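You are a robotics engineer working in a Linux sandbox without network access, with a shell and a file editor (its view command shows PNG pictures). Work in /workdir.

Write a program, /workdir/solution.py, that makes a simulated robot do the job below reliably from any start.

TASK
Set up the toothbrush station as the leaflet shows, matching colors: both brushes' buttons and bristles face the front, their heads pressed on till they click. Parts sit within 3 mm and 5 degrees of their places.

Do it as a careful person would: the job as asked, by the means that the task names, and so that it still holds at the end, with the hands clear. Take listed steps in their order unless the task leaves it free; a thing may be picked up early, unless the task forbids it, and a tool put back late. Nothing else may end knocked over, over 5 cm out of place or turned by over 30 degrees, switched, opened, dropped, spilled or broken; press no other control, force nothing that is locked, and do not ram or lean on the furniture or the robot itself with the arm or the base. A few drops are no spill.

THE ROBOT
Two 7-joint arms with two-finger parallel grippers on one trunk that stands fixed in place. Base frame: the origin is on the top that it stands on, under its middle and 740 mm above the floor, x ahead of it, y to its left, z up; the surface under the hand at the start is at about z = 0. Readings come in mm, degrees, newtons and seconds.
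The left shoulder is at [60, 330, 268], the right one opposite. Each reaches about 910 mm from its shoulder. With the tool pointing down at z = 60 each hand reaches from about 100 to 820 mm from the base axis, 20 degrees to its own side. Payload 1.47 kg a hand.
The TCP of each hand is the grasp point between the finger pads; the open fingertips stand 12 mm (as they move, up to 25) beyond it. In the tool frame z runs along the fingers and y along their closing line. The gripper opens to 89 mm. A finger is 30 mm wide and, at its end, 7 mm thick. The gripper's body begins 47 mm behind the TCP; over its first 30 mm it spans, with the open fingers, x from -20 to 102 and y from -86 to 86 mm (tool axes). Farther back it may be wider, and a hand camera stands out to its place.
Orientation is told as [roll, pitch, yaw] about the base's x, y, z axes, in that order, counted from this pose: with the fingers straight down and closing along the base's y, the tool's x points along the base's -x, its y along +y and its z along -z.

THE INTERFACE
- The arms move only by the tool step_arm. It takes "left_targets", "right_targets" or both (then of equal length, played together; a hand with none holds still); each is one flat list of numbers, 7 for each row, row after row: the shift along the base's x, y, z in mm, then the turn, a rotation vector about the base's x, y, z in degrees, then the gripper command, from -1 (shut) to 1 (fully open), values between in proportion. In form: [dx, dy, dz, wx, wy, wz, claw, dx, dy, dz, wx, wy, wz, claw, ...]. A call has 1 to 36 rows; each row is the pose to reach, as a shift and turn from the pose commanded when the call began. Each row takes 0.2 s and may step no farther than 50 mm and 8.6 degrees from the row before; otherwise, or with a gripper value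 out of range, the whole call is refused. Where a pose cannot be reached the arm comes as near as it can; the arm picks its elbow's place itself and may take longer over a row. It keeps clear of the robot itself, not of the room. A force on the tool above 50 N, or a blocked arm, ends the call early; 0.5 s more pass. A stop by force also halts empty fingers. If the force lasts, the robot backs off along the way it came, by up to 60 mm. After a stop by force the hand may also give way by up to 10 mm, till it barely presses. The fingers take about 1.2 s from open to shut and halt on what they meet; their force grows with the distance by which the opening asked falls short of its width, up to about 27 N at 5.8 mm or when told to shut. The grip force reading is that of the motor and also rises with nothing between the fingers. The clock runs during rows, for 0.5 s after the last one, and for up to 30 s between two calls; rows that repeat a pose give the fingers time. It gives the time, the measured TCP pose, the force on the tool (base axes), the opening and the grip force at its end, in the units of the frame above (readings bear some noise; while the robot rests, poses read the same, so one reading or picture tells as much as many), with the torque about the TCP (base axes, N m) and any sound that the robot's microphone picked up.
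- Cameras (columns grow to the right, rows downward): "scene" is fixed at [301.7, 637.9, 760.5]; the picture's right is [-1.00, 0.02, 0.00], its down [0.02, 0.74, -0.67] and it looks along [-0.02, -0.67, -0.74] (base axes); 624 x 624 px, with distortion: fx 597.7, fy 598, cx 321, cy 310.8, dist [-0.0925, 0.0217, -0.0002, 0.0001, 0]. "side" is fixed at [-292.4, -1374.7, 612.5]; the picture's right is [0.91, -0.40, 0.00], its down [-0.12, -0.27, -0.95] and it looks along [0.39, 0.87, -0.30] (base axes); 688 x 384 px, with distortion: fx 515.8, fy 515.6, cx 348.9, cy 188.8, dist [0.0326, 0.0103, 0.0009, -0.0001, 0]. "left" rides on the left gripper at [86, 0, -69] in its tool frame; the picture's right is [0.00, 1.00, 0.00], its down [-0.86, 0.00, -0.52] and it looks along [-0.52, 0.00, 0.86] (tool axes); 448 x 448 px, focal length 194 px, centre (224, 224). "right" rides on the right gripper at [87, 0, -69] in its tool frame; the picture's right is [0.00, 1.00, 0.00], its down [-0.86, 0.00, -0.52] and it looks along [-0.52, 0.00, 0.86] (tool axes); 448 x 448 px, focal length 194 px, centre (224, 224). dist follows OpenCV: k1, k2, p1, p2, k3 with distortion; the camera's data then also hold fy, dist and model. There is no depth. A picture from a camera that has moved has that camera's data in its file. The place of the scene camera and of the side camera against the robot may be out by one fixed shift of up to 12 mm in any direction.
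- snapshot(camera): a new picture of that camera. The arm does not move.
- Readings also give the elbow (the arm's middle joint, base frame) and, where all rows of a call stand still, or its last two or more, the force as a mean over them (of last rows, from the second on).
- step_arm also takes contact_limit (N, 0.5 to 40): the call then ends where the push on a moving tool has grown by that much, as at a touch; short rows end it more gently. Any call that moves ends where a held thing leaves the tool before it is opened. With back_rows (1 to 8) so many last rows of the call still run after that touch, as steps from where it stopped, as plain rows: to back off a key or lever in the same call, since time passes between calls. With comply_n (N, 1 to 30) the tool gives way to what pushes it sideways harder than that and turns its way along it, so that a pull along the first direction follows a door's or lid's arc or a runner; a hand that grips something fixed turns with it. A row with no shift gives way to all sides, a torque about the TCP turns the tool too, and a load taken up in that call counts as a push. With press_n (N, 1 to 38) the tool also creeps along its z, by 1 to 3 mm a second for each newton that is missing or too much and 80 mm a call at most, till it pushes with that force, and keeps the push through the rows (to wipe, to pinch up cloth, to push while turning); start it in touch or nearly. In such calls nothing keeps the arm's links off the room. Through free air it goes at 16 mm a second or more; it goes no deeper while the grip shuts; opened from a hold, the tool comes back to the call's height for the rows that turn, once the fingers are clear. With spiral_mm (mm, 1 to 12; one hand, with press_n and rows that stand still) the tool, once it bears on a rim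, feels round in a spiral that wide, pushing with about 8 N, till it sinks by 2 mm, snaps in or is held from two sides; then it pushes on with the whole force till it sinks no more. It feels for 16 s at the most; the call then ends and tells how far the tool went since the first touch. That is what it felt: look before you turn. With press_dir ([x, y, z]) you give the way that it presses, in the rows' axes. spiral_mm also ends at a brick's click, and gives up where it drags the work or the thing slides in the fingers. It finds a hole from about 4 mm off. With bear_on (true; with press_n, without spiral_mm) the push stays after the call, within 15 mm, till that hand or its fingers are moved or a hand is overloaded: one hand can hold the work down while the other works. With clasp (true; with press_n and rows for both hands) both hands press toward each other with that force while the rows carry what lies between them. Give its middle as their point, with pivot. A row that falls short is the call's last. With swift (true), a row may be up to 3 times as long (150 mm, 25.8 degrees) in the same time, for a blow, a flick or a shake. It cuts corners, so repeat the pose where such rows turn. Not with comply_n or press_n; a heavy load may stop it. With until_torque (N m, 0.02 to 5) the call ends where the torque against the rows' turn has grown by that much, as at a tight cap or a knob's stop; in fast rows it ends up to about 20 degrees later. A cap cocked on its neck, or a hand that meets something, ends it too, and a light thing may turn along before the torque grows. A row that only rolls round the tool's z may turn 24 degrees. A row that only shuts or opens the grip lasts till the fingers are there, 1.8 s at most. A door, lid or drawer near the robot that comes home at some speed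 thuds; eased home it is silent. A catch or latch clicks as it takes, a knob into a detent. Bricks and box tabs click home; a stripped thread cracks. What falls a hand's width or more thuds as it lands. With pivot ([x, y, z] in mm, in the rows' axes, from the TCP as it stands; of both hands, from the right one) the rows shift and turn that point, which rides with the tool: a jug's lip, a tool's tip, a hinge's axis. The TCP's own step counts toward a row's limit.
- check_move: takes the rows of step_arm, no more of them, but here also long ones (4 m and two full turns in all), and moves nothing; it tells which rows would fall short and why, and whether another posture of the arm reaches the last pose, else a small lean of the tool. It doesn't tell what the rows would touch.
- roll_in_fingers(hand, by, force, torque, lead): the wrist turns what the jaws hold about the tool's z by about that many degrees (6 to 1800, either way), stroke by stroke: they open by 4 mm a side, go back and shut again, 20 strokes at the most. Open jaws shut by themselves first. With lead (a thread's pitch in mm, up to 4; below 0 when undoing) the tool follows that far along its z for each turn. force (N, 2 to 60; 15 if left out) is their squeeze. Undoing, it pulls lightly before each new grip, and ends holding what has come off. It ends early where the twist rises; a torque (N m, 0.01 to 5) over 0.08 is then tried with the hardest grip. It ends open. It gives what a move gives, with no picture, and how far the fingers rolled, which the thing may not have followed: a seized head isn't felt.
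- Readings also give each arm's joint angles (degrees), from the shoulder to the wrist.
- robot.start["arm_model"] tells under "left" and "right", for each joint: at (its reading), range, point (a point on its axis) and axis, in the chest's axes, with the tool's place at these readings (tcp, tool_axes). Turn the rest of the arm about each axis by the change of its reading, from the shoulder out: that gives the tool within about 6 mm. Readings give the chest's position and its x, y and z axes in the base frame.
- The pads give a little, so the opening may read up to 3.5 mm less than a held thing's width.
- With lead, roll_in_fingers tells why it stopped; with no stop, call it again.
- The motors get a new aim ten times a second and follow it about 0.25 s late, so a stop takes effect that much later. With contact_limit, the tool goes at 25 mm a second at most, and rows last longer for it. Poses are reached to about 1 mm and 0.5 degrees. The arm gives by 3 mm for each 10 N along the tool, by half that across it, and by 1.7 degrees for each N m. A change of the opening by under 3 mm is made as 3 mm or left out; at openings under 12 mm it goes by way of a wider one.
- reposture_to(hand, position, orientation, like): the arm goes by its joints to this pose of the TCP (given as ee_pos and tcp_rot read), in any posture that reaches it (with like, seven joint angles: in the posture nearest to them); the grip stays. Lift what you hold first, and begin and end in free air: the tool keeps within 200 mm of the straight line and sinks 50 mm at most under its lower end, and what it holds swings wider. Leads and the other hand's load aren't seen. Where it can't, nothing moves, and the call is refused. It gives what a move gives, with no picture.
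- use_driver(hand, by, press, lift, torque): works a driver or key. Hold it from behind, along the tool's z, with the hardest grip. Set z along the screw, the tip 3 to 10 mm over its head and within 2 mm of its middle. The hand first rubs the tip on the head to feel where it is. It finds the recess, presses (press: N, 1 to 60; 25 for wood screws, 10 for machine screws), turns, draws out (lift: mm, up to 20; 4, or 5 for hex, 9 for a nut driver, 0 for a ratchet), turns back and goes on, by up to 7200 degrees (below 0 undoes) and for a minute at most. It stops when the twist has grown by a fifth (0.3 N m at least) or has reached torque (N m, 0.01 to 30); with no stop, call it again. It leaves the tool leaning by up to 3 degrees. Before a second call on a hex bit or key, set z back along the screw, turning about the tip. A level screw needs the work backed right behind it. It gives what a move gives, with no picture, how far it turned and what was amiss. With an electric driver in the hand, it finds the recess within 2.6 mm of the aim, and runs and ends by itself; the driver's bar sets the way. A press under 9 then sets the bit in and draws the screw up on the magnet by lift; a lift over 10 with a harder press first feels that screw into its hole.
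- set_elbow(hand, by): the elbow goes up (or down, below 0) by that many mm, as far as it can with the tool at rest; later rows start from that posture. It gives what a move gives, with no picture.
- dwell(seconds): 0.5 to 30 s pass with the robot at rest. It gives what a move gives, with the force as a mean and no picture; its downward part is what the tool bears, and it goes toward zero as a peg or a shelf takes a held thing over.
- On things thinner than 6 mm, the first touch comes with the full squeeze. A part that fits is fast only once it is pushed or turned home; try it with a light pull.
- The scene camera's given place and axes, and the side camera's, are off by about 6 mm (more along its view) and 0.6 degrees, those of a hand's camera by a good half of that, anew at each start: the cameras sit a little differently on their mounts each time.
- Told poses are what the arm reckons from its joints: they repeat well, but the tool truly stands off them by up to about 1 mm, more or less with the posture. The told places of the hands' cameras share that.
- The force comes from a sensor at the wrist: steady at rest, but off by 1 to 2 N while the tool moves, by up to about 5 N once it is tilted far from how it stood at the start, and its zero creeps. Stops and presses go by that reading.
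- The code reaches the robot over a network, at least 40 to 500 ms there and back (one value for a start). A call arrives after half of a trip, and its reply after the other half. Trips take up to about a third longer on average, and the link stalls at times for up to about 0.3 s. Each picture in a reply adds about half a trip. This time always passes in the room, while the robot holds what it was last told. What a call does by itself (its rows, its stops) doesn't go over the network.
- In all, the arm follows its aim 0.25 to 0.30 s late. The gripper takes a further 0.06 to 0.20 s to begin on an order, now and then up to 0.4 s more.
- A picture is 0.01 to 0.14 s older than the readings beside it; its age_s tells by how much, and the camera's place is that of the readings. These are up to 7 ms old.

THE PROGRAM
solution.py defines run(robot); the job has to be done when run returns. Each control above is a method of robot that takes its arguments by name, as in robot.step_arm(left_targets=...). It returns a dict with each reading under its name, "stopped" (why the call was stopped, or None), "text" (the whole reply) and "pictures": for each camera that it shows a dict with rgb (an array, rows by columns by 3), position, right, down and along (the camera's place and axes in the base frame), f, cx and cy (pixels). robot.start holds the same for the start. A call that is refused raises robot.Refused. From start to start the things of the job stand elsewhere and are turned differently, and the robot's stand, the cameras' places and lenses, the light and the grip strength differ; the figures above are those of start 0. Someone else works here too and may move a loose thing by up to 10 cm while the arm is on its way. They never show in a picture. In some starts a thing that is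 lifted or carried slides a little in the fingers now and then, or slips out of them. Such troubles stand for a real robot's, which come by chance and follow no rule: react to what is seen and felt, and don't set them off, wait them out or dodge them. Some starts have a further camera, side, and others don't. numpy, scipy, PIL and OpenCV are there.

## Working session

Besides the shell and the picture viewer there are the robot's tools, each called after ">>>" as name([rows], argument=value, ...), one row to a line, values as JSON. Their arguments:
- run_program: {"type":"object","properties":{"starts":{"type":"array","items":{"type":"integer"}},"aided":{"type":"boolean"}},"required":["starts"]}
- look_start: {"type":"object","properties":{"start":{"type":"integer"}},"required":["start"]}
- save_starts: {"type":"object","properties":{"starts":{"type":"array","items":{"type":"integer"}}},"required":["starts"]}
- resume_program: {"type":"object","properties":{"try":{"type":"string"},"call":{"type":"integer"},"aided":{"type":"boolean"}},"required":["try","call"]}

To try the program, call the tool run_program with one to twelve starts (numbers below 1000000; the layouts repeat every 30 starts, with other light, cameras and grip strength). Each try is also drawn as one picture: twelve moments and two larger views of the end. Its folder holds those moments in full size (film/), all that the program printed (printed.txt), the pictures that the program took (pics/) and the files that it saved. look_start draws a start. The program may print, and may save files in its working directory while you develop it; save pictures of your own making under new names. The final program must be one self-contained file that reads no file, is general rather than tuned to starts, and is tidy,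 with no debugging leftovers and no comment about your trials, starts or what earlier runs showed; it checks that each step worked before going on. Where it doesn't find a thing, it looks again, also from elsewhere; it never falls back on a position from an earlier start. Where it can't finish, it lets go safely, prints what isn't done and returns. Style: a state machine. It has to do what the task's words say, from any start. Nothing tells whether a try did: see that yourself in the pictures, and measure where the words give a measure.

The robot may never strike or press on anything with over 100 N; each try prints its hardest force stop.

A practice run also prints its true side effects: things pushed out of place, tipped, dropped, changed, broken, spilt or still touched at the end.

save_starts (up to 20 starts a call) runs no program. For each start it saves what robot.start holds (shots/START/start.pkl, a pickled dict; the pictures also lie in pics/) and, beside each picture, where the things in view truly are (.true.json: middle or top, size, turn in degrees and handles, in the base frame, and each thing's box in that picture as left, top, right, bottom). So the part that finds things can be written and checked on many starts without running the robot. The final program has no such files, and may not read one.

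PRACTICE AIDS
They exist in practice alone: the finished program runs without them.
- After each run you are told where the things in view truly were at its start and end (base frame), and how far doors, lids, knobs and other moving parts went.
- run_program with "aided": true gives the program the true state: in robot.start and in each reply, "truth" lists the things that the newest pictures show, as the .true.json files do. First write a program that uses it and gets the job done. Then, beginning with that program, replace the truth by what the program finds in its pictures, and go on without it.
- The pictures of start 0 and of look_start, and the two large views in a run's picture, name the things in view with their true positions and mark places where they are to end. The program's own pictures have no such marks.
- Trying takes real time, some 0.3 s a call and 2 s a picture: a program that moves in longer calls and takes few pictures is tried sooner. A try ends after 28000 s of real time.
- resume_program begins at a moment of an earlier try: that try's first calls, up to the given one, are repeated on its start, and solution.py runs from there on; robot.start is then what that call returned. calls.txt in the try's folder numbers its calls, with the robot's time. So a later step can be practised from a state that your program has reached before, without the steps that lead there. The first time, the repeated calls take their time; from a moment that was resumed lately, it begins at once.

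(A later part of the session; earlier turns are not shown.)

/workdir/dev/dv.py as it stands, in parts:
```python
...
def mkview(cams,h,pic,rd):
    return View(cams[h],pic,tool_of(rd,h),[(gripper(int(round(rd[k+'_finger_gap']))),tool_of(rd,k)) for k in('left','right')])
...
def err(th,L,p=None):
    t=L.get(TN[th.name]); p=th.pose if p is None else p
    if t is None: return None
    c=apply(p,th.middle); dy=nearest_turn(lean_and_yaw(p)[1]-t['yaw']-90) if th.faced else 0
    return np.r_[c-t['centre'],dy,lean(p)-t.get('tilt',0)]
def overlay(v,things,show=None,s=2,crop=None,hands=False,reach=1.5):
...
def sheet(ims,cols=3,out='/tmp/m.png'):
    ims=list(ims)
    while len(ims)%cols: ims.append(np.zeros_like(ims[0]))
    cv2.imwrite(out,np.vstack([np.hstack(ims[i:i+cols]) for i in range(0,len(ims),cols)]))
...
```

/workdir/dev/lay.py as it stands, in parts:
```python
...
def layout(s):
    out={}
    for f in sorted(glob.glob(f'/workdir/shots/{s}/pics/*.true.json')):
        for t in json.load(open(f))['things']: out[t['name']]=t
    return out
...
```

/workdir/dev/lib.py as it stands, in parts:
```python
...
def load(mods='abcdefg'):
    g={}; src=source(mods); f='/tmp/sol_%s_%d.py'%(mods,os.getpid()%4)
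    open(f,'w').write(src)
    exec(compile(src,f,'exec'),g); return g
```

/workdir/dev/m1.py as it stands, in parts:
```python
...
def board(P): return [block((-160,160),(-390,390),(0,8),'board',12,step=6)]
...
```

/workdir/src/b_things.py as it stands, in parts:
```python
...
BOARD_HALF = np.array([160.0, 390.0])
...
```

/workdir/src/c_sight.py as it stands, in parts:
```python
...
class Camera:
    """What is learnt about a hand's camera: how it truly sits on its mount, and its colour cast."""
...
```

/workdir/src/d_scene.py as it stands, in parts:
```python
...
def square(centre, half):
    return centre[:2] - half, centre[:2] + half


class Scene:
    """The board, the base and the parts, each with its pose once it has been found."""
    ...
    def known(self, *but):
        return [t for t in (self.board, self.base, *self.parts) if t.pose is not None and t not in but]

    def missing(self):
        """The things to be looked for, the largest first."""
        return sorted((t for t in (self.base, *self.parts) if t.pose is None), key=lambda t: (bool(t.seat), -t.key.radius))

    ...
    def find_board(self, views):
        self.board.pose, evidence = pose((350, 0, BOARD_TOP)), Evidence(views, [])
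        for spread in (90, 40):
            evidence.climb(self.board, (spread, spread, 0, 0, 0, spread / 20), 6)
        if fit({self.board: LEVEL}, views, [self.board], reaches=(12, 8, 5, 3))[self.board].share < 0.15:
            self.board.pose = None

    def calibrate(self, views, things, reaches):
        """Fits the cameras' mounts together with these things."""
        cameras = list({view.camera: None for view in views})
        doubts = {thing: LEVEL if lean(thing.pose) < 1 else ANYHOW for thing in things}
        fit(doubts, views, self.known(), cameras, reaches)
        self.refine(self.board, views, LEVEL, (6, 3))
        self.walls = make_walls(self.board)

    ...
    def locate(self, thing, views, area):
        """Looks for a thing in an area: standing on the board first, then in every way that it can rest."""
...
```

```bash
cd /workdir; cat dev/mock.py dev/rec.py dev/dv.py dev/build.py dev/ed.py dev/lib.py dev/lay.py; ls runs shots | head -80
```

```text
"""offline stand-in for the robot: python mock.py START [flags m,s,d,b] [seed]"""
from dv import *
import copy
class Refused(Exception): pass
CAP={'drawer':1.7,'sand timer':1.1,'cover':3,'cup':2,'head':2.1,'handle':2}
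PLAY={'drawer':1.6,'sand timer':.9,'cover':2.7,'cup':1,'head':.8,'handle':1.2}
def kind(t): return t.name if t.name in CAP else t.name.split()[-1]
MT=np.eye(4); MT[:3,:3]=np.array([[0,1,0],[-.857,0,-.515],[-.515,0,.857]]).T; MT[:3,:3]=Rotation.from_matrix(MT[:3,:3]).as_matrix(); MT[:3,3]=(86,0,-69)
uu,vv=np.meshgrid(np.arange(448),np.arange(448)); RAYS=unit(np.stack([(uu-223.5)/194,(vv-223.5)/194,np.ones_like(uu,float)],-1))
def rgb_of(m):
    l,a,b=PALETTE[MATERIALS.index(m)] if m!='hidden' else (-1.8,.13,.13); a+=-.15; b+=-.19; g=np.log(150)+l-(a+b)/3
    return np.exp([g+a,g,g+b])-10
class Mock:
    Refused=Refused
    def __init__(s,start,flags='',seed=0,verbose=False):
        s.rng=np.random.default_rng(start*100+seed); s.flags=flags; s.v=verbose; s.t=0; s.pics=0; s.log=[]; s.ncalls=0; s.spent=0; s.order=[]
        st=pickle.load(open(f'/workdir/shots/{start}/start.pkl','rb')); s.st=st; L=layout(start)
        s.W=Scene(); W=s.W
        for th in [W.board,W.base]+W.parts:
            t=L[TN[th.name]]; R=spin(Z,t['yaw']+90); tilt=t.get('tilt',0)
            if tilt>3: R=(spin(Y,-tilt) if tilt<45 else spin(Z,s.rng.uniform(0,360))@spin(Y,90))@R
            th.pose=pose(np.array(t['centre'])-apply(R,th.middle))@R
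            if th is W.board: th.pose[2,3]=8
            elif tilt<=3: th.pose[2,3]=8.6
            elif tilt>45: th.pose[2,3]+=-apply(th.pose,th.corners)[:,2].min()
            else: th.pose[2,3]+=.3-apply(th.pose,th.corners)[:,2].min()
        W.walls=make_walls(W.board); s.P=Planner(W,[])
        s.cmd={h:tool_of(st,h) for h in('left','right')}; s.at=dict(s.cmd); s.gap={h:88.8 for h in s.cmd}; s.held={h:None for h in s.cmd}
        s.mount={h:pose(s.rng.normal(0,1,3)*(2,2,5),s.rng.normal(0,.3,3)) for h in s.cmd}
        s.arm={h:Arm(None,st,h,1 if h=='left' else -1) for h in s.cmd}; s.moved=set(); s.fate={}
        s.start=s.readings(); s.start['arm_model']=st['arm_model']; s.start['pictures']={h:s.render(h) for h in s.cmd}
    def note(s,*a):
        m=' '.join(map(str,a))
        if not s.log or s.log[-1]!=m:
            s.log.append(m)
            if s.v: print('      MOCK',m)
    def readings(s,**k):
        r=dict(stopped=None,text='',time_s=s.t); r['chest position']=[0,0,268]
        for h,p in s.at.items():
            r[h+'_ee_pos']=list(np.round(p[:3,3],1)); r[h+'_tcp_rot']=list(np.round(Rotation.from_matrix((p@DOWN)[:3,:3]).as_euler('xyz',degrees=True),1))
            r[h+'_finger_gap']=s.gap[h]; r[h+'_joint angles']=[0]*6+[s.arm[h].posture(p)[2]-180]; r[h+'_elbow']=[0,0,500]; r[h+'_contact_force']=[0,0,0]
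        r.update(k); return r
    def render(s,h):
        told=s.at[h]@MT; eye=pose(s.rng.normal(0,.3,3))@told@s.mount[h]
        img=np.ones((448,448,3))*rgb_of('table'); dep=np.full((448,448),np.inf); items=[]
        for k in s.at: items+=[(so,s.at[k]) for so in gripper(round(s.gap[k]))[:-1]]
        for t in s.W.known(): items+=[(so,t.pose) for so in t.solids]
        items.sort(key=lambda x:x[0].material in('glass','lid'))
        for so,pl in items:
            loc=inverse(pl)@eye; c=apply(inverse(loc),so.corners)
            if (c[:,2]<5).all(): continue
            if (c[:,2]>5).all():
                u=223.5+194*c[:,:2]/c[:,2:]; lo=np.clip(np.floor(u.min(0)).astype(int),0,448); hi=np.clip(np.ceil(u.max(0)).astype(int)+1,0,448)
            else: lo,hi=(0,0),(448,448)
            sl=(slice(lo[1],hi[1]),slice(lo[0],hi[0])); r=RAYS[sl]
            if not r.size: continue
            rays=r.reshape(-1,3)@loc[:3,:3].T; d=so.hit(loc[:3,3],rays); ok=d<dep[sl].ravel()
            if not ok.any(): continue
            pts=loc[:3,3]+rays[ok]*d[ok,None]; n=so.normals[(pts@so.normals.T-so.offsets).argmax(1)]@pl[:3,:3].T
            col=(rgb_of(so.material)+10)*(.78+.22*(n@unit(np.array([-.3,.2,1]))))[:,None]-10; ok=ok.reshape(r.shape[:2])
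            if so.material=='glass': col=.3*img[sl][ok]+.7*col
            img[sl][ok]=col; dep[sl][ok]=d.reshape(ok.shape)[ok]
        img=cv2.GaussianBlur(img,(0,0),.8)+s.rng.normal(0,1.5,img.shape)
        return dict(rgb=np.clip(img,0,255).astype(np.uint8),position=told[:3,3],right=told[:3,0],down=told[:3,1],along=told[:3,2],f=194,cx=224,cy=224)
    def snapshot(s,camera):
        t0=time.process_time(); s.pics+=1; s.t+=.4; r=s.readings(pictures={camera:s.render(camera)}); s.spent+=time.process_time()-t0; return r
    def rows(s,kw):
        h='left' if 'left_targets' in kw else 'right'; a=np.array(kw[h+'_targets']).reshape(-1,7)
        if not 1<=len(a)<=36: s.note('REFUSED rows',len(a)); raise Refused()
        out=[]
        for r in a:
            p=pose(turn=r[3:6])@s.cmd[h]; p[:3,3]=s.cmd[h][:3,3]+r[:3]; out.append(p)
        return h,a,out
    def ok(s,h,p): return 138<s.arm[h].posture(p)[3]<645
    def check_move(s,**kw):
        h,a,rows=s.rows(kw); s.t+=.3
        return dict(text='every row is in reach' if all(s.ok(h,p) for p in rows) else 'hand would fall short')
    def set_elbow(s,**k): return s.readings()
    def contact(s,h,tool,limit):
        W=s.W; part=s.held[h] and s.held[h][0]; skip=[part]
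        if part:
            pl=tool@s.held[h][1]; off=W.offset(part,pl); k=kind(part)
            if k=='drawer':
                loc=inverse(raised(W.seat_pose(part),1.8))@pl; tip=apply(loc,(72.4,0,0)); off=off._replace(beside=max(abs(tip[1]),abs(tip[2])))
            if off.beside<9 and off.short<part.seat.hover and off.lean<12:
                skip+=[W.base,part.seat.on]+([p for p in W.parts if p.placed and kind(p)=='head'] if k=='cover' else [])
                if off.short<part.seat.length:
                    if off.beside>CAP[k] and not s.inside: return 'rim %s %.1f'%(part.name,off.beside)
                    s.inside=True
                    if part.clicks and not part.clicked and off.short<12:
                        if (limit or 50)<12: return 'friction'
                        if off.short<2: part.clicked=True; s.heard='snap'
                    if off.short<0: return 'seat'
                else: s.inside=False
            else:
                pts=apply(pl,part.corners); low=pts[pts[:,2].argmin()]
                if low[2]<W.floor(low)-.6: return 'floor'
            for o in W.known(W.board,*skip):
                if np.linalg.norm(o.centre-apply(pl,part.middle))<250:
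                    c=apply(inverse(pl)@o.pose,o.cloud()); c=c[((c>part.low)&(c<part.high)).all(1)]
                    if len(c) and min(so.room(c).min() for so in part.solids)<-.8: return 'held %s hits %s'%(part.name,o.name)
        sh=bare_hand(round(s.gap[h]))
        for o in W.known(W.board,part):
            if np.linalg.norm(o.centre-tool[:3,3])<330 and sh.clearance([tool],apply(o.pose,o.cloud()),enough=-99)<-.3: return 'hand hits '+o.name
        if sh.clearance([tool],np.zeros((0,3)),W.walls,-99)<-.3: return 'hand hits wall'
    inside=False
    def drop(s,part,far):
        W=s.W; c=part.centre
        for k in range(300):
            R=spin(Z,s.rng.uniform(0,360))@spin(Y,0 if kind(part)=='drawer' else 90)@spin(Z,s.rng.choice([90,180,270]) if part.faced else 0)
            q=c+s.rng.normal(0,far+k/3,3); part.pose=pose(q-apply(R,part.middle))@R; part.pose[2,3]+=8-apply(part.pose,part.corners)[:,2].min()
            if s.free(part): return
    def free(s,part,room=6):
        W=s.W
        if (abs(apply(inverse(W.board.pose),part.centre)[:2])>BOARD_HALF-20).any(): return False
        return Shape(0,part,SAME,hand=False).clearance([part.pose],s.P.cloud(W.known(part)))>room
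    def fingers(s,h,want):
        W=s.W; tool=s.at[h]
        if s.held[h]:
            if want>s.gap[h]:
                part=s.held[h][0]; s.held[h]=None; s.gap[h]=want; off=W.offset(part,part.pose)
                if s.inside:
                    S=W.seat_pose(part); loc=inverse(S)@part.pose; lat=loc[:3,3]+off.short*part.seat.way; lat*=min(1,PLAY[kind(part)]/max(np.linalg.norm(lat),1e-6))
                    if kind(part)=='drawer': part.pose=S@pose((-max(0,off.short),lat[1],0))
                    else: part.pose=S@pose(lat+Z*(12 if part.clicks and not part.clicked else 0),Z*lean_and_yaw(loc)[1])
                    part.placed=True; s.order.append(part.name)
                else:
                    low=apply(part.pose,part.corners)[:,2].min()-W.floor(part.centre)
                    if low<5 and lean(part.pose)<8: part.pose=upright(part.pose); part.pose[2,3]=W.floor(part.centre)+.5; s.note('set down',part.name)
                    elif low<5 and lean(part.pose)>70: part.pose[2,3]-=low; s.note('laid down',part.name)
                    else: s.note('DROPPED by release',part.name,low); s.drop(part,20)
                s.inside=False
            return
        if want<s.gap[h]:
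            tip=tip_reach(max(want,20))
            for p in W.parts:
                c=apply(inverse(tool)@p.pose,np.vstack([p.cloud()]+[so.points for so in p.solids])); c=c[(abs(c[:,0])<15)&(abs(c[:,1])<s.gap[h]/2+1)&(c[:,2]<tip)&(c[:,2]>tip-38)]
                if len(c)>3 and np.ptp(c[:,1])>want:
                    rel=inverse(tool)@p.pose
                    if kind(p) in('head','drawer') and abs(rel[1,1])>.9 and np.ptp(c[:,1])<20 and (kind(p)=='drawer' or apply(inverse(rel),c)[:,2].min()>50):
                        m=c.mean(0); rel=pose(m)@pose(turn=np.degrees(np.cross(rel[:3,1],Y*np.sign(rel[1,1]))))@pose(-m)@rel; w=10.7 if kind(p)=='head' else 16
                        rel=pose(-Y*apply(rel,p.holds[0].at)[1])@rel
                    else: w=np.ptp(c[:,1]); rel=pose(-Y*(c[:,1].max()+c[:,1].min())/2)@rel
                    s.held[h]=[p,rel]; s.gap[h]=w; p.pose=tool@rel; s.inside=p.placed; p.placed=False; s.grab=tool[:3,3].copy(); s.grabpt=c.mean(0)
                    s.fate=dict(slide='s' in s.flags and s.rng.random()<.4,drop='d' in s.flags and s.rng.random()<.2,at=s.rng.uniform(40,200)); return
        s.gap[h]=want
    def disturb(s,h):
        W=s.W; tool=s.at[h]
        if s.held[h]:
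            part,rel=s.held[h]
            if np.linalg.norm(tool[:3,3]-s.grab)>s.fate['at']:
                if s.fate.pop('slide',0):
                    d=inverse(tool)[:3,:3]@(-Z*s.rng.uniform(2,6)); d[1]=0; d[0]+=s.rng.normal(0,1.5); a=s.rng.normal(0,3)
                    s.held[h][1]=pose(s.grabpt+d,Y*a)@pose(-s.grabpt)@rel; s.note('slide',part.name,d,round(a,1))
                if s.fate.pop('drop',0):
                    s.held[h]=None; s.gap[h]=0; s.drop(part,25); s.note('slip',part.name,part.centre); return True
        elif 'm' in s.flags and s.pics>=8:
            part=next((p for p in W.parts if not p.placed),None)
            if part and part not in s.moved and np.linalg.norm(part.centre-tool[:3,3])<s.rng.uniform(130,220):
                s.moved.add(part)
                if s.rng.random()<.4:
                    th=W.base if 'b' in s.flags and s.rng.random()<.4 else part; p0=th.pose
                    for k in range(60):
                        a=s.rng.uniform(0,6.3); th.pose=pose(s.rng.uniform(20,100)*np.array([np.cos(a),np.sin(a),0]))@p0@spin(Z,s.rng.normal(0,25 if th is part else 4))
                        if th is W.base:
                            if Shape(0,th,SAME,hand=False).clearance([th.pose],s.P.cloud([p for p in W.parts if not p.placed]))>15 and abs(th.centre[0]-W.board.centre[0]-20)<40: W.carry_along(p0); s.note('moved base',th.centre); break
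                        elif lean(p0)<1 and s.free(part,12): s.note('moved',part.name,part.centre); break
                    else: th.pose=p0
    def step_arm(s,contact_limit=None,**kw):
        t0=time.process_time(); r=s._step(contact_limit,kw); s.spent+=time.process_time()-t0; return r
    def _step(s,limit,kw):
        h,a,rows=s.rows(kw); s.ncalls+=1; s.heard=None; stop=None; s.t+=.8
        d=np.diff(np.vstack([np.zeros(6),a[:,:6]]),axis=0)
        if np.linalg.norm(d[:,:3],axis=1).max()>50 or max(angle_between(p,q) for p,q in zip([s.cmd[h]]+rows,rows))>8.6 or abs(a[:,6]).max()>1: s.note('REFUSED step'); raise Refused()
        want=(a[0,6]+1)*44.4
        if abs(want-s.gap[h])>1 and not(s.held[h] and want<s.gap[h]): s.fingers(h,want); s.t+=.5
        noise=pose(s.rng.normal(0,.33,3)) if abs(d).max()>.01 else s.at[h]@inverse(s.cmd[h])
        for row in rows:
            p0=s.cmd[h]; dist=distance(p0,row); s.t+=max(.2,dist/25 if limit else 0)
            if not s.ok(h,row): s.note('FELL SHORT',row[:3,3]); break
            w0,w1=s.arm[h].posture(p0)[2],s.arm[h].posture(row)[2]
            if abs(w0-w1)>180: s.note('WINDING',round(w0),round(w1))
            n=int(max(dist,2*angle_between(p0,row))/(.7 if limit else 12))+1
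            for i in range(n):
                p=blend(p0,row,(i+1)/n); c=s.contact(h,noise@p,limit) if dist>.01 else None
                if c and limit and not s.contact(h,s.at[h],limit): stop=c; break
                if c and not limit and c not in('seat','friction'): s.note('COLLISION',c)
                s.cmd[h]=p; s.at[h]=noise@p
                if s.held[h]: s.held[h][0].pose=s.at[h]@s.held[h][1]
            if stop:
                if stop not in('seat','friction','floor'): s.note('touch',stop)
                break
            if s.disturb(h): stop='the held thing left'; break
        k=dict(stopped=stop)
        if s.heard: k['heard']=s.heard
        return s.readings(**k)
    def verdict(s):
        W=s.W; bad=[]
        for p in W.parts:
            o=W.offset(p,p.pose)
            if max(abs(o.short),o.beside)>3 or max(o.lean,o.spun)>5 or p.clicks and not p.clicked: bad.append((p.name,np.array(o)))
        return bad
def trace(job,mock=None,verbose=True):
    def wrap(name):
        f=getattr(job,name)
        def g():
            t0=time.process_time(); sp=mock.spent
            try: return f()
            finally:
                p=job.plan; dt=time.process_time()-t0-(mock.spent-sp); x=''
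                if name=='choose' and p:
                    t=p.part.pose@p.grip if p.part.pose is not None else SAME; e=p.goal.pose@spin(Z,p.spin)@p.grip
                    x=f'{p.part.name} {p.arm.name} hold z{p.hold.at[2]} pick {np.r_[p.arm.posture(t)[0][:2],p.arm.posture(t)[1:]]} place {np.r_[p.arm.posture(e)[0][:2],p.arm.posture(e)[1:]]} open {p.opening} rel {p.release} short {p.short} {"SEAT" if p.goal.length else "ASIDE"}'
                if name in('survey','find'):
                    x=' '.join(f'{a.name}:{"--" if a.pose is None else np.round(np.linalg.norm(a.centre-b.centre),1)}' for a,b in zip([job.scene.base]+job.scene.parts,[mock.W.base]+mock.W.parts))
                if verbose: print(f'{mock.t:5.0f} {name:9s} {dt:4.1f}s',x)
        g.__name__=name; return g
    for n in 'find_station survey find choose approach grasp carry align replan put_down insert back_off press release verify lose recover give_up inspect finish'.split(): setattr(job,n,wrap(n))
if __name__=='__main__':
    starts=eval(sys.argv[1]); one=isinstance(starts,int); flags=sys.argv[2] if len(sys.argv)>2 else ''; seed=int(sys.argv[3]) if len(sys.argv)>3 else 0
    for st in [starts] if one else starts:
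        t0=time.process_time(); m=Mock(st,flags,seed,one); job=Job(m); trace(job,m,one)
        try: job.run()
        except Exception:
            import traceback; traceback.print_exc()
        print('START',st,flags,seed,'BAD' if m.verdict() else 'ok',m.verdict(),'sim %.0f pics %d calls %d cpu %.0f'%(m.t,m.pics,m.ncalls,time.process_time()-t0-m.spent),'' if one else m.log,flush=True)


# ====================================================================== development recorder (not in the final file)
import pickle, time, traceback
np.set_printoptions(precision=1, suppress=True, linewidth=220)
TN={'board':'toothbrush board','base':'toothbrush station base','drawer':'drip drawer','sand timer':'sand timer','cover':'brush head cover','cup':'upturned gargle cup','blue handle':'blue toothbrush handle','pink handle':'pink toothbrush handle',**{c+' head':c+' brush head' for c in('green','yellow','blue','pink')}}
class Tape:
    def __init__(s,robot):
        s.r=robot; s.Refused=robot.Refused; s.truth={}; s.t=0; s.state=''; s.job=None
        s.start=dict(robot.start); s.start['pictures']={k:v for k,v in robot.start['pictures'].items() if k in('left','right')}
        s.calls=[('start',{},s.start,'',None)]; s.see(s.start)
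    def see(s,r):
        s.truth.update({t['name']:t for t in r.get('truth') or []}); s.t=r.get('time_s',s.t)
    def __getattr__(s,name):
        def call(**kw):
            try: r=getattr(s.r,name)(**kw)
            except s.Refused as e:
                print('      REFUSED',name,e); s.calls.append((name,kw,None,s.state,None)); raise
            sc=s.job.scene; belief={t.name:(None if t.pose is None else t.pose.copy(),t.holder and t.holder.name,t.placed) for t in [sc.board,sc.base]+sc.parts} if name=='snapshot' else None
            s.calls.append((name,kw,r,s.state,belief)); s.see(r); n=len(s.calls)-1
            if name=='step_arm':
                h='left' if 'left_targets' in kw else 'right'; arm=next(a for a in s.job.arms if a.name==h)
                miss=np.array(r[h+'_ee_pos'])-arm.aim[:3,3]-kw[h+'_targets'][-7:-4]
                print(f'      #{n} {h[0]} rows {len(kw[h+"_targets"])//7} lim {kw.get("contact_limit")} at',r[h+'_ee_pos'],r[h+'_tcp_rot'],'miss',miss,'F',r[h+'_contact_force'],'gap',r[h+'_finger_gap'],'elb',round(r[h+'_elbow'][2]),'J7',round(r[h+'_joint angles'][6]),(r['stopped'] or '')[:90].replace("the force on the tool changed by as much as was asked; the comman","touch"),r.get('heard',''))
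            elif name=='check_move':
                if 'every row' not in r['text']: print(f'      #{n} check',r['text'][:300].replace('\n',' | '))
            elif name!='snapshot': print(f'      #{n}',name,kw)
            else: print(f'      #{n} picture {kw["camera"]}', 'readings' if 'left_ee_pos' in r else '')
            return r
        return call
    def err(s,th):
        t=s.truth.get(TN[th.name])
        if th.pose is None: return th.name+' MISSING'
        p=th.holder.tool@th.pose if th.holder else th.pose; c=apply(p,th.middle)
        if t is None: return f'{th.name} at {c} yaw {lean_and_yaw(p)[1]:.0f} lean {lean(p):.0f}'
        return f"{th.name} err {c-t['centre']}"+(f" yaw {nearest_turn(lean_and_yaw(p)[1]-t['yaw']-90):.1f}" if th.faced else '')+f" lean {lean(p):.1f}/{t.get('tilt')}"
def run(robot):
    tape=Tape(robot); job=tape.job=Job(tape); sc=job.scene; T0=time.time(); notes=[]
    def wrap(name):
        f=getattr(job,name)
        def g():
            tape.state=name; t0=time.process_time(); p0=job.plan; del notes[:]
            try: return f()
            finally:
                p=job.plan; x=''
                if name in('choose','replan','put_down') and p and p is not p0 and p.part.pose is not None:
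                    t=p.arm.aim if p.part.holder else p.part.pose@p.grip; e=p.goal.pose@spin(Z,p.spin)@p.grip
                    x=f'{p.part.name} {p.arm.name} hold z{p.hold.at[2]} pick {np.r_[p.arm.posture(t)[0][:2],p.arm.posture(t)[1:]]} place {np.r_[p.arm.posture(e)[0][:2],p.arm.posture(e)[1:]]} open {p.opening} rel {p.release} short {p.short} {"SEAT" if p.goal.length else "ASIDE"}'
                elif name in('find_station','survey','find','inspect'):
                    x=''.join('\n        '+tape.err(t) for t in [sc.board,sc.base]+sc.parts*(name!='find_station'))+'\n        mounts '+str([np.round(a.camera.mount,2).tolist() for a in job.arms])
                elif p and name in('approach','align','verify','insert','press','grasp'):
                    x=tape.err(p.part)+' | '+tape.err(sc.base)
                    if name=='align' and p.part.holder: d=p.part.pose@p.grip; x+=f' | in hand {apply(p.part.pose,p.part.pivot)-apply(inverse(p.grip),p.part.pivot)} {turn_between(SAME,d)}'
                    if name in('insert','press') and p.part.holder: x+=f' | out {job.still_out():.1f}'
                    if name=='verify' and p.part.pose is not None and sc.base.pose is not None: x+=f' | off {np.array(sc.offset(p.part,p.part.pose))} placed {p.part.placed}'
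                if notes and name!='survey': x+='\n        fits '+' '.join(notes)
                print(f'{tape.t:5.0f} {time.time()-T0:5.0f} {name.upper():9s} {time.process_time()-t0:.1f}s',x)
        return g
    for n in 'find_station survey find choose approach grasp carry align replan put_down insert back_off press release verify lose recover give_up inspect finish'.split():
        if hasattr(job,n): setattr(job,n,wrap(n))
    refine,forget=sc.refine,sc.forget
    def refine2(thing,*a,**k):
        m=refine(thing,*a,**k); notes.append(f'{thing.name}:{m.share:.2f}/{m.length:.0f}'); return m
    def forget2(thing): print('      FORGET',thing.name); forget(thing)
    sc.refine,sc.forget=refine2,forget2
    try: job.run()
    except Exception: print(traceback.format_exc())
    finally: pickle.dump(tape.calls,open('tape.pkl','wb'))
"""dev helpers: views from saved data, overlays, truth poses"""
import sys,time,pickle,json; sys.path.insert(0,'/workdir/dev')
from lib import *
from lay import layout
G=load(); globals().update(G)
def tool_of(rd,h):
    r=rd[h+'_tcp_rot']; return tool_pose(rd[h+'_ee_pos'],r[2],r[1],r[0])
def mkview(cams,h,pic,rd):
    return View(cams[h],pic,tool_of(rd,h),[(gripper(int(round(rd[k+'_finger_gap']))),tool_of(rd,k)) for k in('left','right')])
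def start_views(s,cams):
    st=pickle.load(open(f'/workdir/shots/{s}/start.pkl','rb'))
    return [mkview(cams,h,st['pictures'][h],st) for h in('left','right')]
TN={'board':'toothbrush board','base':'toothbrush station base','drawer':'drip drawer','sand timer':'sand timer','cover':'brush head cover','cup':'upturned gargle cup','blue handle':'blue toothbrush handle','pink handle':'pink toothbrush handle',**{c+' head':c+' brush head' for c in('green','yellow','blue','pink')}}
def err(th,L,p=None):
    t=L.get(TN[th.name]); p=th.pose if p is None else p
    if t is None: return None
    c=apply(p,th.middle); dy=nearest_turn(lean_and_yaw(p)[1]-t['yaw']-90) if th.faced else 0
    return np.r_[c-t['centre'],dy,lean(p)-t.get('tilt',0)]
def overlay(v,things,show=None,s=2,crop=None,hands=False,reach=1.5):
    im=cv2.resize(v.rgb[...,::-1].astype(np.uint8),None,fx=s,fy=s,interpolation=cv2.INTER_CUBIC)
    def dot(u,c): cv2.circle(im,tuple(np.round(((u+.5)*s-.5)*4).astype(int)),3,c,-1,cv2.LINE_AA,2)
    for th in (show or things):
        e=find_edges(v,th,things,reach)
        if e is None: continue
        for u,m,c,st in zip(v.pixels(e.points),e.miss,e.clear,e.step): dot(u,(255,200,0) if c<.4 else (0,255,0) if abs(m-v.sway[3]*st)<.9 else (0,0,255))
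    if hands:
        for sol,pl in v.hands:
            for so in sol:
                loc=apply(inverse(v.pose)@pl,so.rings)
                if (loc[...,2]>10).all():
                    u=((v.pixels(loc)+.5)*s-.5).astype(np.int32); cv2.polylines(im,[np.ascontiguousarray(q) for q in list(u)+list(u.transpose(1,0,2))],True,(0,255,255),1)
    if crop is not None: im=im[crop[1]*s:crop[3]*s,crop[0]*s:crop[2]*s]
    return np.ascontiguousarray(im[::-1,::-1])
def sheet(ims,cols=3,out='/tmp/m.png'):
    ims=list(ims)
    while len(ims)%cols: ims.append(np.zeros_like(ims[0]))
    cv2.imwrite(out,np.vstack([np.hstack(ims[i:i+cols]) for i in range(0,len(ims),cols)]))
np.set_printoptions(precision=1,suppress=True,linewidth=200)
def true_things(L):
    board=make_board(); base=make_base(); parts=make_parts(base); out=[]
    for th in [board,base]+parts:
        t=L.get(TN[th.name])
        if t is None or (t.get('tilt',0)>3 and th.name!='drawer'): continue
        R=spin(Z,t['yaw']+90); th.pose=pose(np.array(t['centre'])-apply(R,th.middle))@R
        if th is board: th.pose[2,3]=8
        out.append(th)
    return out
import sys; from lib import *
src=source()
if sys.argv[1:]!=['final']: src+=open('/workdir/dev/rec.py').read()
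open('/workdir/solution.py','w').write(src); print(len(src.splitlines()),'lines')
def edit(p,*pairs):
    p=p if p.startswith('/') else '/workdir/'+p
    s=open(p).read()
    for a,b in pairs:
        assert s.count(a)==1,(p,a,s.count(a)); s=s.replace(a,b)
    open(p,'w').write(s)
import sys,pickle,glob,json,os
def source(mods='abcdefg'):
    return ''.join(open(f).read() for f in sorted(glob.glob('/workdir/src/[%s]_*.py'%mods)))
def load(mods='abcdefg'):
    g={}; src=source(mods); f='/tmp/sol_%s_%d.py'%(mods,os.getpid()%4)
    open(f,'w').write(src)
    exec(compile(src,f,'exec'),g); return g
import json,glob,pickle
def layout(s):
    out={}
    for f in sorted(glob.glob(f'/workdir/shots/{s}/pics/*.true.json')):
        for t in json.load(open(f))['things']: out[t['name']]=t
    return out
if __name__=='__main__':
  for s in range(30):
    L=layout(s); g=lambda k:next((t for n,t in L.items() if k in n),None)
    b=g('station base')['centre']
    f=lambda t:'      ---      ' if t is None else f"({t['centre'][0]-b[0]:5.0f},{t['centre'][1]-b[1]:5.0f},t{t['tilt']:2.0f})"
    d=g('drawer')
    print(s,'base',b[:2],'cover',f(g('cover')),'timer',f(g('timer')),'cup',f(g('cup')),'drawer',f(d),None if d is None else round((d['yaw']+90+180)%360-180))
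  print(layout(0))
runs:
003_start0
004_start0
005_start0
006_start0
007_start2
008_start9
009_start9
010_start9
011_start9
012_start9
013_start9
014_start9
015_start0
015_start9

shots:
0
1
10
11
12
13
14
15
16
17
18
19
2
20
21
22
23
24
25
26
27
28
29
3
4
5
6
7
8
9
```

```bash
cd /workdir; cat runs/015_start9/printed.txt | cut -c1-420 | head -90
```

```text
    0     1 FIND_STATION 0.6s 
        board err [-5.5 52.6 -5.7] yaw 0.0 lean 0.2/0
        base err [-3.8  1.9 -0.2] yaw -0.2 lean 0.4/0
        mounts [[-2.36, -2.51, 9.51, 0.1, -0.1, 0.02], [2.5, -0.14, 0.89, 0.42, 0.38, 0.15]]
        fits base:0.48/1785 base:0.46/1732 board:0.76/917
      #1 l rows 12 lim None at [329.6, 399.3, 380.4] [0.1, -0.1, 50.1] miss [-0.4 -0.7  0.4] F [-0.1, -0.3, -0.1] gap 88.8 elb 522 J7 -128  
      #2 r rows 8 lim None at [293.7, -178.7, 259.8] [0.2, 0.0, -15.0] miss [-0.5 -0.6 -0.2] F [0.5, 0.1, -0.2] gap 88.8 elb 520 J7 -121  
      #3 picture right 
      #4 r rows 9 lim None at [233.9, -37.9, 235.1] [0.0, -24.9, -4.8] miss [-0.3  0.2  0.1] F [0.2, 0.0, -1.1] gap 88.8 elb 543 J7 -95  
      #5 picture right 
      #6 r rows 17 lim None at [354.2, 12.1, 234.8] [-0.2, -0.1, -90.1] miss [-0.   0.2 -0.2] F [0.0, 0.2, 0.0] gap 88.8 elb 564 J7 -41  
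      #7 picture right 
      #8 r rows 16 lim None at [333.9, -117.9, 239.8] [-0.3, 0.3, -170.0] miss [-0.3  0.2 -0.2] F [-0.1, 0.1, -0.1] gap 88.8 elb 556 J7 25  
      #9 picture right 
      #10 r rows 21 lim None at [330.1, -400.6, 379.8] [-0.1, -0.1, -50.2] miss [ 0.1 -0.6 -0.2] F [-0.2, 0.2, -0.2] gap 88.8 elb 483 J7 -110  
      #11 l rows 10 lim None at [294.1, 321.3, 260.1] [-0.2, 0.1, 14.8] miss [-0.1 -0.6  0.1] F [-0.1, 0.0, 0.1] gap 88.8 elb 481 J7 -146  
      #12 picture left 
      #13 l rows 9 lim None at [234.6, 182.1, 235.0] [0.1, -24.9, 5.0] miss [0.4 0.2 0. ] F [-0.5, 0.0, 0.6] gap 88.8 elb 410 J7 -124  
      #14 picture left 
      #15 l rows 17 lim None at [354.5, 131.7, 235.0] [-0.1, 0.0, 90.1] miss [ 0.3 -0.2  0. ] F [-0.3, -0.1, 0.0] gap 88.8 elb 555 J7 -64  
      #16 picture left 
      #17 l rows 16 lim None at [334.1, 262.4, 239.7] [0.1, 0.2, 169.9] miss [-0.1  0.5 -0.3] F [-0.1, -0.1, -0.2] gap 88.8 elb 520 J7 -10  
      #18 picture left 
   34   163 SURVEY    6.1s 
        board err [ 0.1 48.6 -5.7] yaw 0.1 lean 0.2/0
        base err [0.5 0.6 0.2] yaw 0.0 lean 0.2/0
        drawer err [-0.2  0.9  0.9] yaw 0.2 lean 0.1/0
        sand timer err [0.3 1.  0.8] lean 0.1/0
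        green head err [ 0.4  0.1 -0.7] yaw 1.8 lean 0.2/0
        yellow head err [ 0.6  0.2 -1. ] yaw 0.6 lean 0.1/0
        cover err [ 0.7  0.3 -1.5] lean 0.2/0
        cup err [-0.2  1.   0.7] lean 0.2/0
        pink handle err [0.6 1.  0.6] yaw 179.2 lean 0.1/0
        blue handle err [0.3 1.3 0.3] yaw -0.6 lean 0.1/0
        blue head err [ 0.4 -0.2 -1.1] yaw 0.7 lean 0.1/0
        pink head err [ 0.7  0.1 -1.1] yaw -0.9 lean 0.1/0
        mounts [[-2.86, -0.64, 11.62, -0.34, -0.0, -0.02], [1.1, -0.02, 2.97, -0.12, 0.23, -0.01]]
      #19 check right hand would fall short: row 3, 4, 5 (row 3: the arm would meet the other arm; short by 82.0 mm and 4.0 degrees; another posture of the arm reaches the last pose)
      #20 check right hand would fall short: row 3, 4 (row 3: the arm would meet the other arm; short by 66.0 mm and 12.0 degrees; another posture of the arm reaches the last pose)
      #21 check right hand would fall short: row 3, 4, 5 (row 3: the arm would meet the other arm; short by 96.0 mm and 5.0 degrees; another posture of the arm reaches the last pose)
      #22 check right hand would fall short: row 3, 4, 5, 6 (row 3: the arm would meet the other arm; short by 27.0 mm and 5.0 degrees; another posture of the arm reaches the last pose)
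      #23 check right hand would fall short: row 3, 4, 5, 6, 7 (row 3: the arm would meet the other arm; short by 75.0 mm and 14.0 degrees; another posture of the arm reaches the last pose)
      #24 check right hand would fall short: row 3, 4, 5 (row 3: the arm would meet the other arm; short by 29.0 mm and 2.0 degrees; another posture of the arm reaches the last pose)
      #25 check right hand would fall short: row 3, 4, 5 (row 3: the arm would meet the other arm; short by 82.0 mm and 4.0 degrees; another posture of the arm reaches the last pose)
      #26 check right hand would fall short: row 3, 4 (row 3: the arm would meet the other arm; short by 66.0 mm and 12.0 degrees; another posture of the arm reaches the last pose)
      #27 check right hand would fall short: row 3, 4, 5 (row 3: the arm would meet the other arm; short by 96.0 mm and 5.0 degrees; another posture of the arm reaches the last pose)
      #28 check right hand would fall short: row 3, 4, 5, 6 (row 3: the arm would meet the other arm; short by 27.0 mm and 5.0 degrees; another posture of the arm reaches the last pose)
      #29 check right hand would fall short: row 3, 4, 5, 6, 7 (row 3: the arm would meet the other arm; short by 75.0 mm and 14.0 degrees; another posture of the arm reaches the last pose)
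      #30 check right hand would fall short: row 3, 4, 5 (row 3: the arm would meet the other arm; short by 29.0 mm and 2.0 degrees; another posture of the arm reaches the last pose)
      #31 check right hand would fall short: row 3, 4, 5, 6, 7 (row 3: the arm would meet the other arm; short by 82.0 mm and 4.0 degrees; another posture of the arm reaches the last pose)
      #32 check right hand would fall short: row 3, 4 (row 3: the arm would meet the other arm; short by 66.0 mm and 12.0 degrees; another posture of the arm reaches the last pose)
      #33 check right hand would fall short: row 3, 4, 5, 6 (row 3: the arm would meet the other arm; short by 82.0 mm and 4.0 degrees; another posture of the arm reaches the last pose)
      #34 check right hand would fall short: row 3, 4 (row 3: the arm would meet the other arm; short by 66.0 mm and 12.0 degrees; another posture of the arm reaches the last pose)
      #35 check right hand would fall short: row 3, 4, 5, 6, 7 (row 3: the arm would meet the other arm; short by 96.0 mm and 5.0 degrees; no clear posture reaches the last pose from here; it does with the tool turned by [-10.0, 11.0, -2.0] degrees about the base axes)
      #36 check right hand would fall short: row 3, 4, 5, 6 (row 3: the arm would meet the other arm; short by 82.0 mm and 4.0 degrees; another posture of the arm reaches the last pose)
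      #37 check right hand would fall short: row 3, 4 (row 3: the arm would meet the other arm; short by 66.0 mm and 12.0 degrees; another posture of the arm reaches the last pose)
      #38 check right hand would fall short: row 3, 4, 5, 6, 7 (row 3: the arm would meet the other arm; short by 82.0 mm and 4.0 degrees; no clear posture reaches the last pose from here; it does with the tool turned by [-4.0, 14.0, 0.0] degrees about the base axes)
      #39 check right hand would fall short: row 3, 4 (row 3: the arm would meet the other arm; short by 66.0 mm and 12.0 degrees; another posture of the arm reaches the last pose)
      #40 check right hand would fall short: row 3, 4, 5, 6, 7, 8 (row 3: the arm would meet the other arm; short by 27.0 mm and 5.0 degrees; no clear posture reaches the last pose from here; it does with the tool turned by [15.0, 0.0, 3.0] degrees about the base axes)
      #41 check right hand would fall short: row 3, 4 (row 3: the arm would meet the other arm; short by 66.0 mm and 12.0 degrees; another posture of the arm reaches the last pose)
      #42 check right hand would fall short: row 3, 4, 5, 6 (row 3: the arm would meet the other arm; short by 96.0 mm and 5.0 degrees; another posture of the arm reaches the last pose)
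   34   209 CHOOSE    1.3s 
      #43 l rows 21 lim None at [329.7, 399.9, 379.4] [-0.2, -0.1, 50.4] miss [-0.3 -0.1 -0.6] F [0.0, 0.1, 0.1] gap 88.8 elb 524 J7 -130  
Not in place: drawer, sand timer, green head, yellow head, cover, cup, pink handle, blue handle, blue head, pink head
   48   227 FINISH    0.0s 
```

```bash
cd /workdir; cat > dev/tp.py <<'EOF'
"""replay helpers for recorded tapes"""
from dv import *
import glob
def tape(run):
    return pickle.load(open(glob.glob(f'/workdir/runs/{run}/**/tape.pkl',recursive=True)[0],'rb'))
class Shot: pass
def shots(run,cams=None):
    """each picture of a tape: .n .hand .view .state .belief .truth .rd"""
    cams=cams or {h:Camera() for h in('left','right')}; rd={}; truth={}; out=[]
    for n,(name,kw,r,state,belief) in enumerate(tape(run)):
        if not r: continue
        rd.update(r); truth.update({t['name']:t for t in r.get('truth') or []})
        if name in('start','snapshot'):
            for h in ('right','left') if name=='start' else [kw['camera']]:
                s=Shot(); s.n=n; s.hand=h; s.view=mkview(cams,h,r['pictures'][h],rd); s.state=state; s.belief=belief; s.truth=dict(truth); s.rd=dict(rd); out.append(s)
    return out,cams
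def report(sc,L,things=None):
    for t in things or [sc.board,sc.base]+sc.parts:
        print('  ',t.name,None if t.pose is None else err(t,L))
EOF
cat > dev/t5.py <<'EOF'
from tp import *
S,cams=shots(sys.argv[1]); L={**layout(int(sys.argv[1].split('start')[1])),**S[-1].truth}
V=[s.view for s in S if s.state in('','survey')]
sc=Scene(); t0=time.time()
sc.find_board(V[:2]); print(sc.locate(sc.base,V[:2],square(sc.board.centre,BOARD_HALF))); sc.calibrate(V[:2],[sc.board,sc.base],(10,6,3,1.5))
report(sc,L,[sc.board,sc.base])
sc.calibrate(V,[sc.base],(10,6,3,1.5))
for p in sc.missing(): sc.locate(p,V,square(sc.board.centre,BOARD_HALF+(70,30)))
sc.calibrate(V,sc.known(sc.board),(2.5,1.5))
report(sc,L); print(time.time()-t0)
sheet([overlay(v,sc.known(),s=1) for v in V],5)
EOF
cd dev; export OMP_NUM_THREADS=1; python t5.py 015_start9; python - <<'EOF'
from lay import layout
L=layout(0); print(L['drip drawer']); print(L['toothbrush board']); print(L.keys())
for s in range(30):
    L=layout(s); d=L.get('drip drawer'); b=L['toothbrush board']; a=L['toothbrush station base']
    print(s,b['centre'],b['yaw'],a['centre'],a['yaw'],d and (d['centre'],round((d['yaw']+90+180)%360-180),d['tilt']))
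EOF
```

```text
True
   board [-5.5 52.6 -5.7  0.   0.2]
   base [-3.8  1.9 -0.2 -0.2  0.4]
   board [ 0.1 48.6 -5.7  0.1  0.2]
   base [0.5 0.6 0.2 0.  0.2]
   drawer [-0.2  0.9  0.9  0.2  0.1]
   sand timer [0.3 1.  0.8 0.  0.1]
   green head [ 0.4  0.1 -0.7  1.8  0.2]
   yellow head [ 0.6  0.2 -1.   0.6  0.1]
   cover [ 0.7  0.3 -1.5  0.   0.2]
   cup [-0.2  1.   0.7  0.   0.2]
   pink handle [  0.6   1.    0.6 179.2   0.1]
   blue handle [ 0.3  1.3  0.3 -0.6  0.1]
   blue head [ 0.4 -0.2 -1.1  0.7  0.1]
   pink head [ 0.7  0.1 -1.1 -0.9  0.1]
7.0490076541900635
{'name': 'drip drawer', 'centre': [138.0, 132.0, 17.0], 'size': [100.0, 96.0, 19.0], 'yaw': 140.0, 'tilt': 7, 'foot_top_z': [0.0, 34.0], 'box': [263, 212, 293, 230]}
{'name': 'toothbrush board', 'centre': [308.0, -30.0, 11.0], 'size': [780.0, 320.0, 21.0], 'yaw': -90.0, 'tilt': 0, 'foot_top_z': [0.0, 23.0], 'box': [272, 192, 467, 304]}
dict_keys(['blue toothbrush handle', 'pink toothbrush handle', 'green brush head', 'yellow brush head', 'brush head cover', 'upturned gargle cup', 'sand timer', 'drip drawer', 'blue brush head', 'pink brush head', 'toothbrush station base', 'toothbrush station leaflet', 'toothbrush board'])
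0 [308.0, -30.0, 11.0] -90.0 [348.0, -30.0, 34.0] -90.0 ([138.0, 132.0, 17.0], -130, 7)
1 [358.0, -30.0, 11.0] -90.0 [398.0, -30.0, 34.0] -90.0 ([195.0, 191.0, 18.0], 59, 8)
2 [358.0, -30.0, 11.0] -90.0 [398.0, -30.0, 34.0] -90.0 ([252.0, 135.0, 18.0], 0, 0)
3 [358.0, 20.0, 11.0] -90.0 [398.0, 20.0, 34.0] -90.0 ([220.0, 189.0, 18.0], 29, 0)
4 [358.0, 20.0, 11.0] -90.0 [398.0, 20.0, 34.0] -90.0 ([231.0, 190.0, 18.0], -133, 0)
5 [358.0, -80.0, 11.0] -90.0 [398.0, -80.0, 34.0] -90.0 ([168.0, 108.0, 15.0], -149, 5)
6 [358.0, -30.0, 11.0] -90.0 [398.0, -30.0, 34.0] -90.0 ([199.0, 88.0, 18.0], 173, 0)
7 [308.0, 20.0, 11.0] -90.0 [348.0, 20.0, 34.0] -90.0 ([165.0, 133.0, 18.0], -145, 0)
8 [358.0, -80.0, 11.0] -90.0 [398.0, -80.0, 34.0] -90.0 ([158.0, 109.0, 14.0], -168, 6)
9 [358.0, 70.0, 11.0] -90.0 [398.0, 70.0, 34.0] -90.0 ([252.0, 235.0, 18.0], 0, 0)
10 [308.0, 20.0, 11.0] -90.0 [348.0, 20.0, 34.0] -90.0 ([139.0, 170.0, 17.0], 150, 7)
11 [358.0, 70.0, 11.0] -90.0 [398.0, 70.0, 34.0] -90.0 ([187.0, 247.0, 16.0], 73, 7)
12 [358.0, 70.0, 11.0] -90.0 [398.0, 70.0, 34.0] -90.0 ([190.0, 229.0, 17.0], 14, 9)
13 [358.0, 70.0, 11.0] -90.0 [398.0, 70.0, 34.0] -90.0 ([228.0, 233.0, 18.0], -19, 0)
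14 [358.0, -30.0, 11.0] -90.0 [398.0, -30.0, 34.0] -90.0 ([166.0, 174.0, 15.0], 43, 6)
15 [308.0, 20.0, 11.0] -90.0 [348.0, 20.0, 34.0] -90.0 ([182.0, 158.0, 18.0], 52, 0)
16 [358.0, -80.0, 11.0] -90.0 [398.0, -80.0, 34.0] -90.0 ([171.0, 123.0, 15.0], -5, 6)
17 [308.0, 20.0, 11.0] -90.0 [348.0, 20.0, 34.0] -90.0 ([202.0, 185.0, 18.0], 0, 0)
18 [358.0, -30.0, 11.0] -90.0 [398.0, -30.0, 34.0] -90.0 ([221.0, 103.0, 18.0], 173, 0)
19 [308.0, 20.0, 11.0] -90.0 [348.0, 20.0, 34.0] -90.0 ([199.0, 192.0, 18.0], -98, 0)
20 [358.0, 70.0, 11.0] -90.0 [398.0, 70.0, 34.0] -90.0 ([211.0, 209.0, 18.0], 39, 0)
21 [358.0, -80.0, 11.0] -90.0 [398.0, -80.0, 34.0] -90.0 ([193.0, 98.0, 17.0], 29, 9)
22 [308.0, 20.0, 11.0] -90.0 [348.0, 20.0, 34.0] -90.0 ([121.0, 194.0, 15.0], 119, 5)
23 [358.0, -30.0, 11.0] -90.0 [398.0, -30.0, 34.0] -90.0 ([177.0, 134.0, 16.0], 89, 7)
24 [358.0, 70.0, 11.0] -90.0 [398.0, 70.0, 34.0] -90.0 ([218.0, 235.0, 18.0], -124, 0)
25 [358.0, -30.0, 11.0] -90.0 [398.0, -30.0, 34.0] -90.0 ([159.0, 155.0, 15.0], 71, 5)
26 [358.0, -80.0, 11.0] -90.0 [398.0, -80.0, 34.0] -90.0 ([244.0, 145.0, 18.0], -92, 0)
27 [358.0, -30.0, 11.0] -90.0 [398.0, -30.0, 34.0] -90.0 ([186.0, 171.0, 16.0], 54, 7)
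28 [358.0, -30.0, 11.0] -90.0 [398.0, -30.0, 34.0] -90.0 ([192.0, 200.0, 17.0], 125, 7)
29 [358.0, -30.0, 11.0] -90.0 [398.0, -30.0, 34.0] -90.0 ([166.0, 194.0, 15.0], 138, 5)
```

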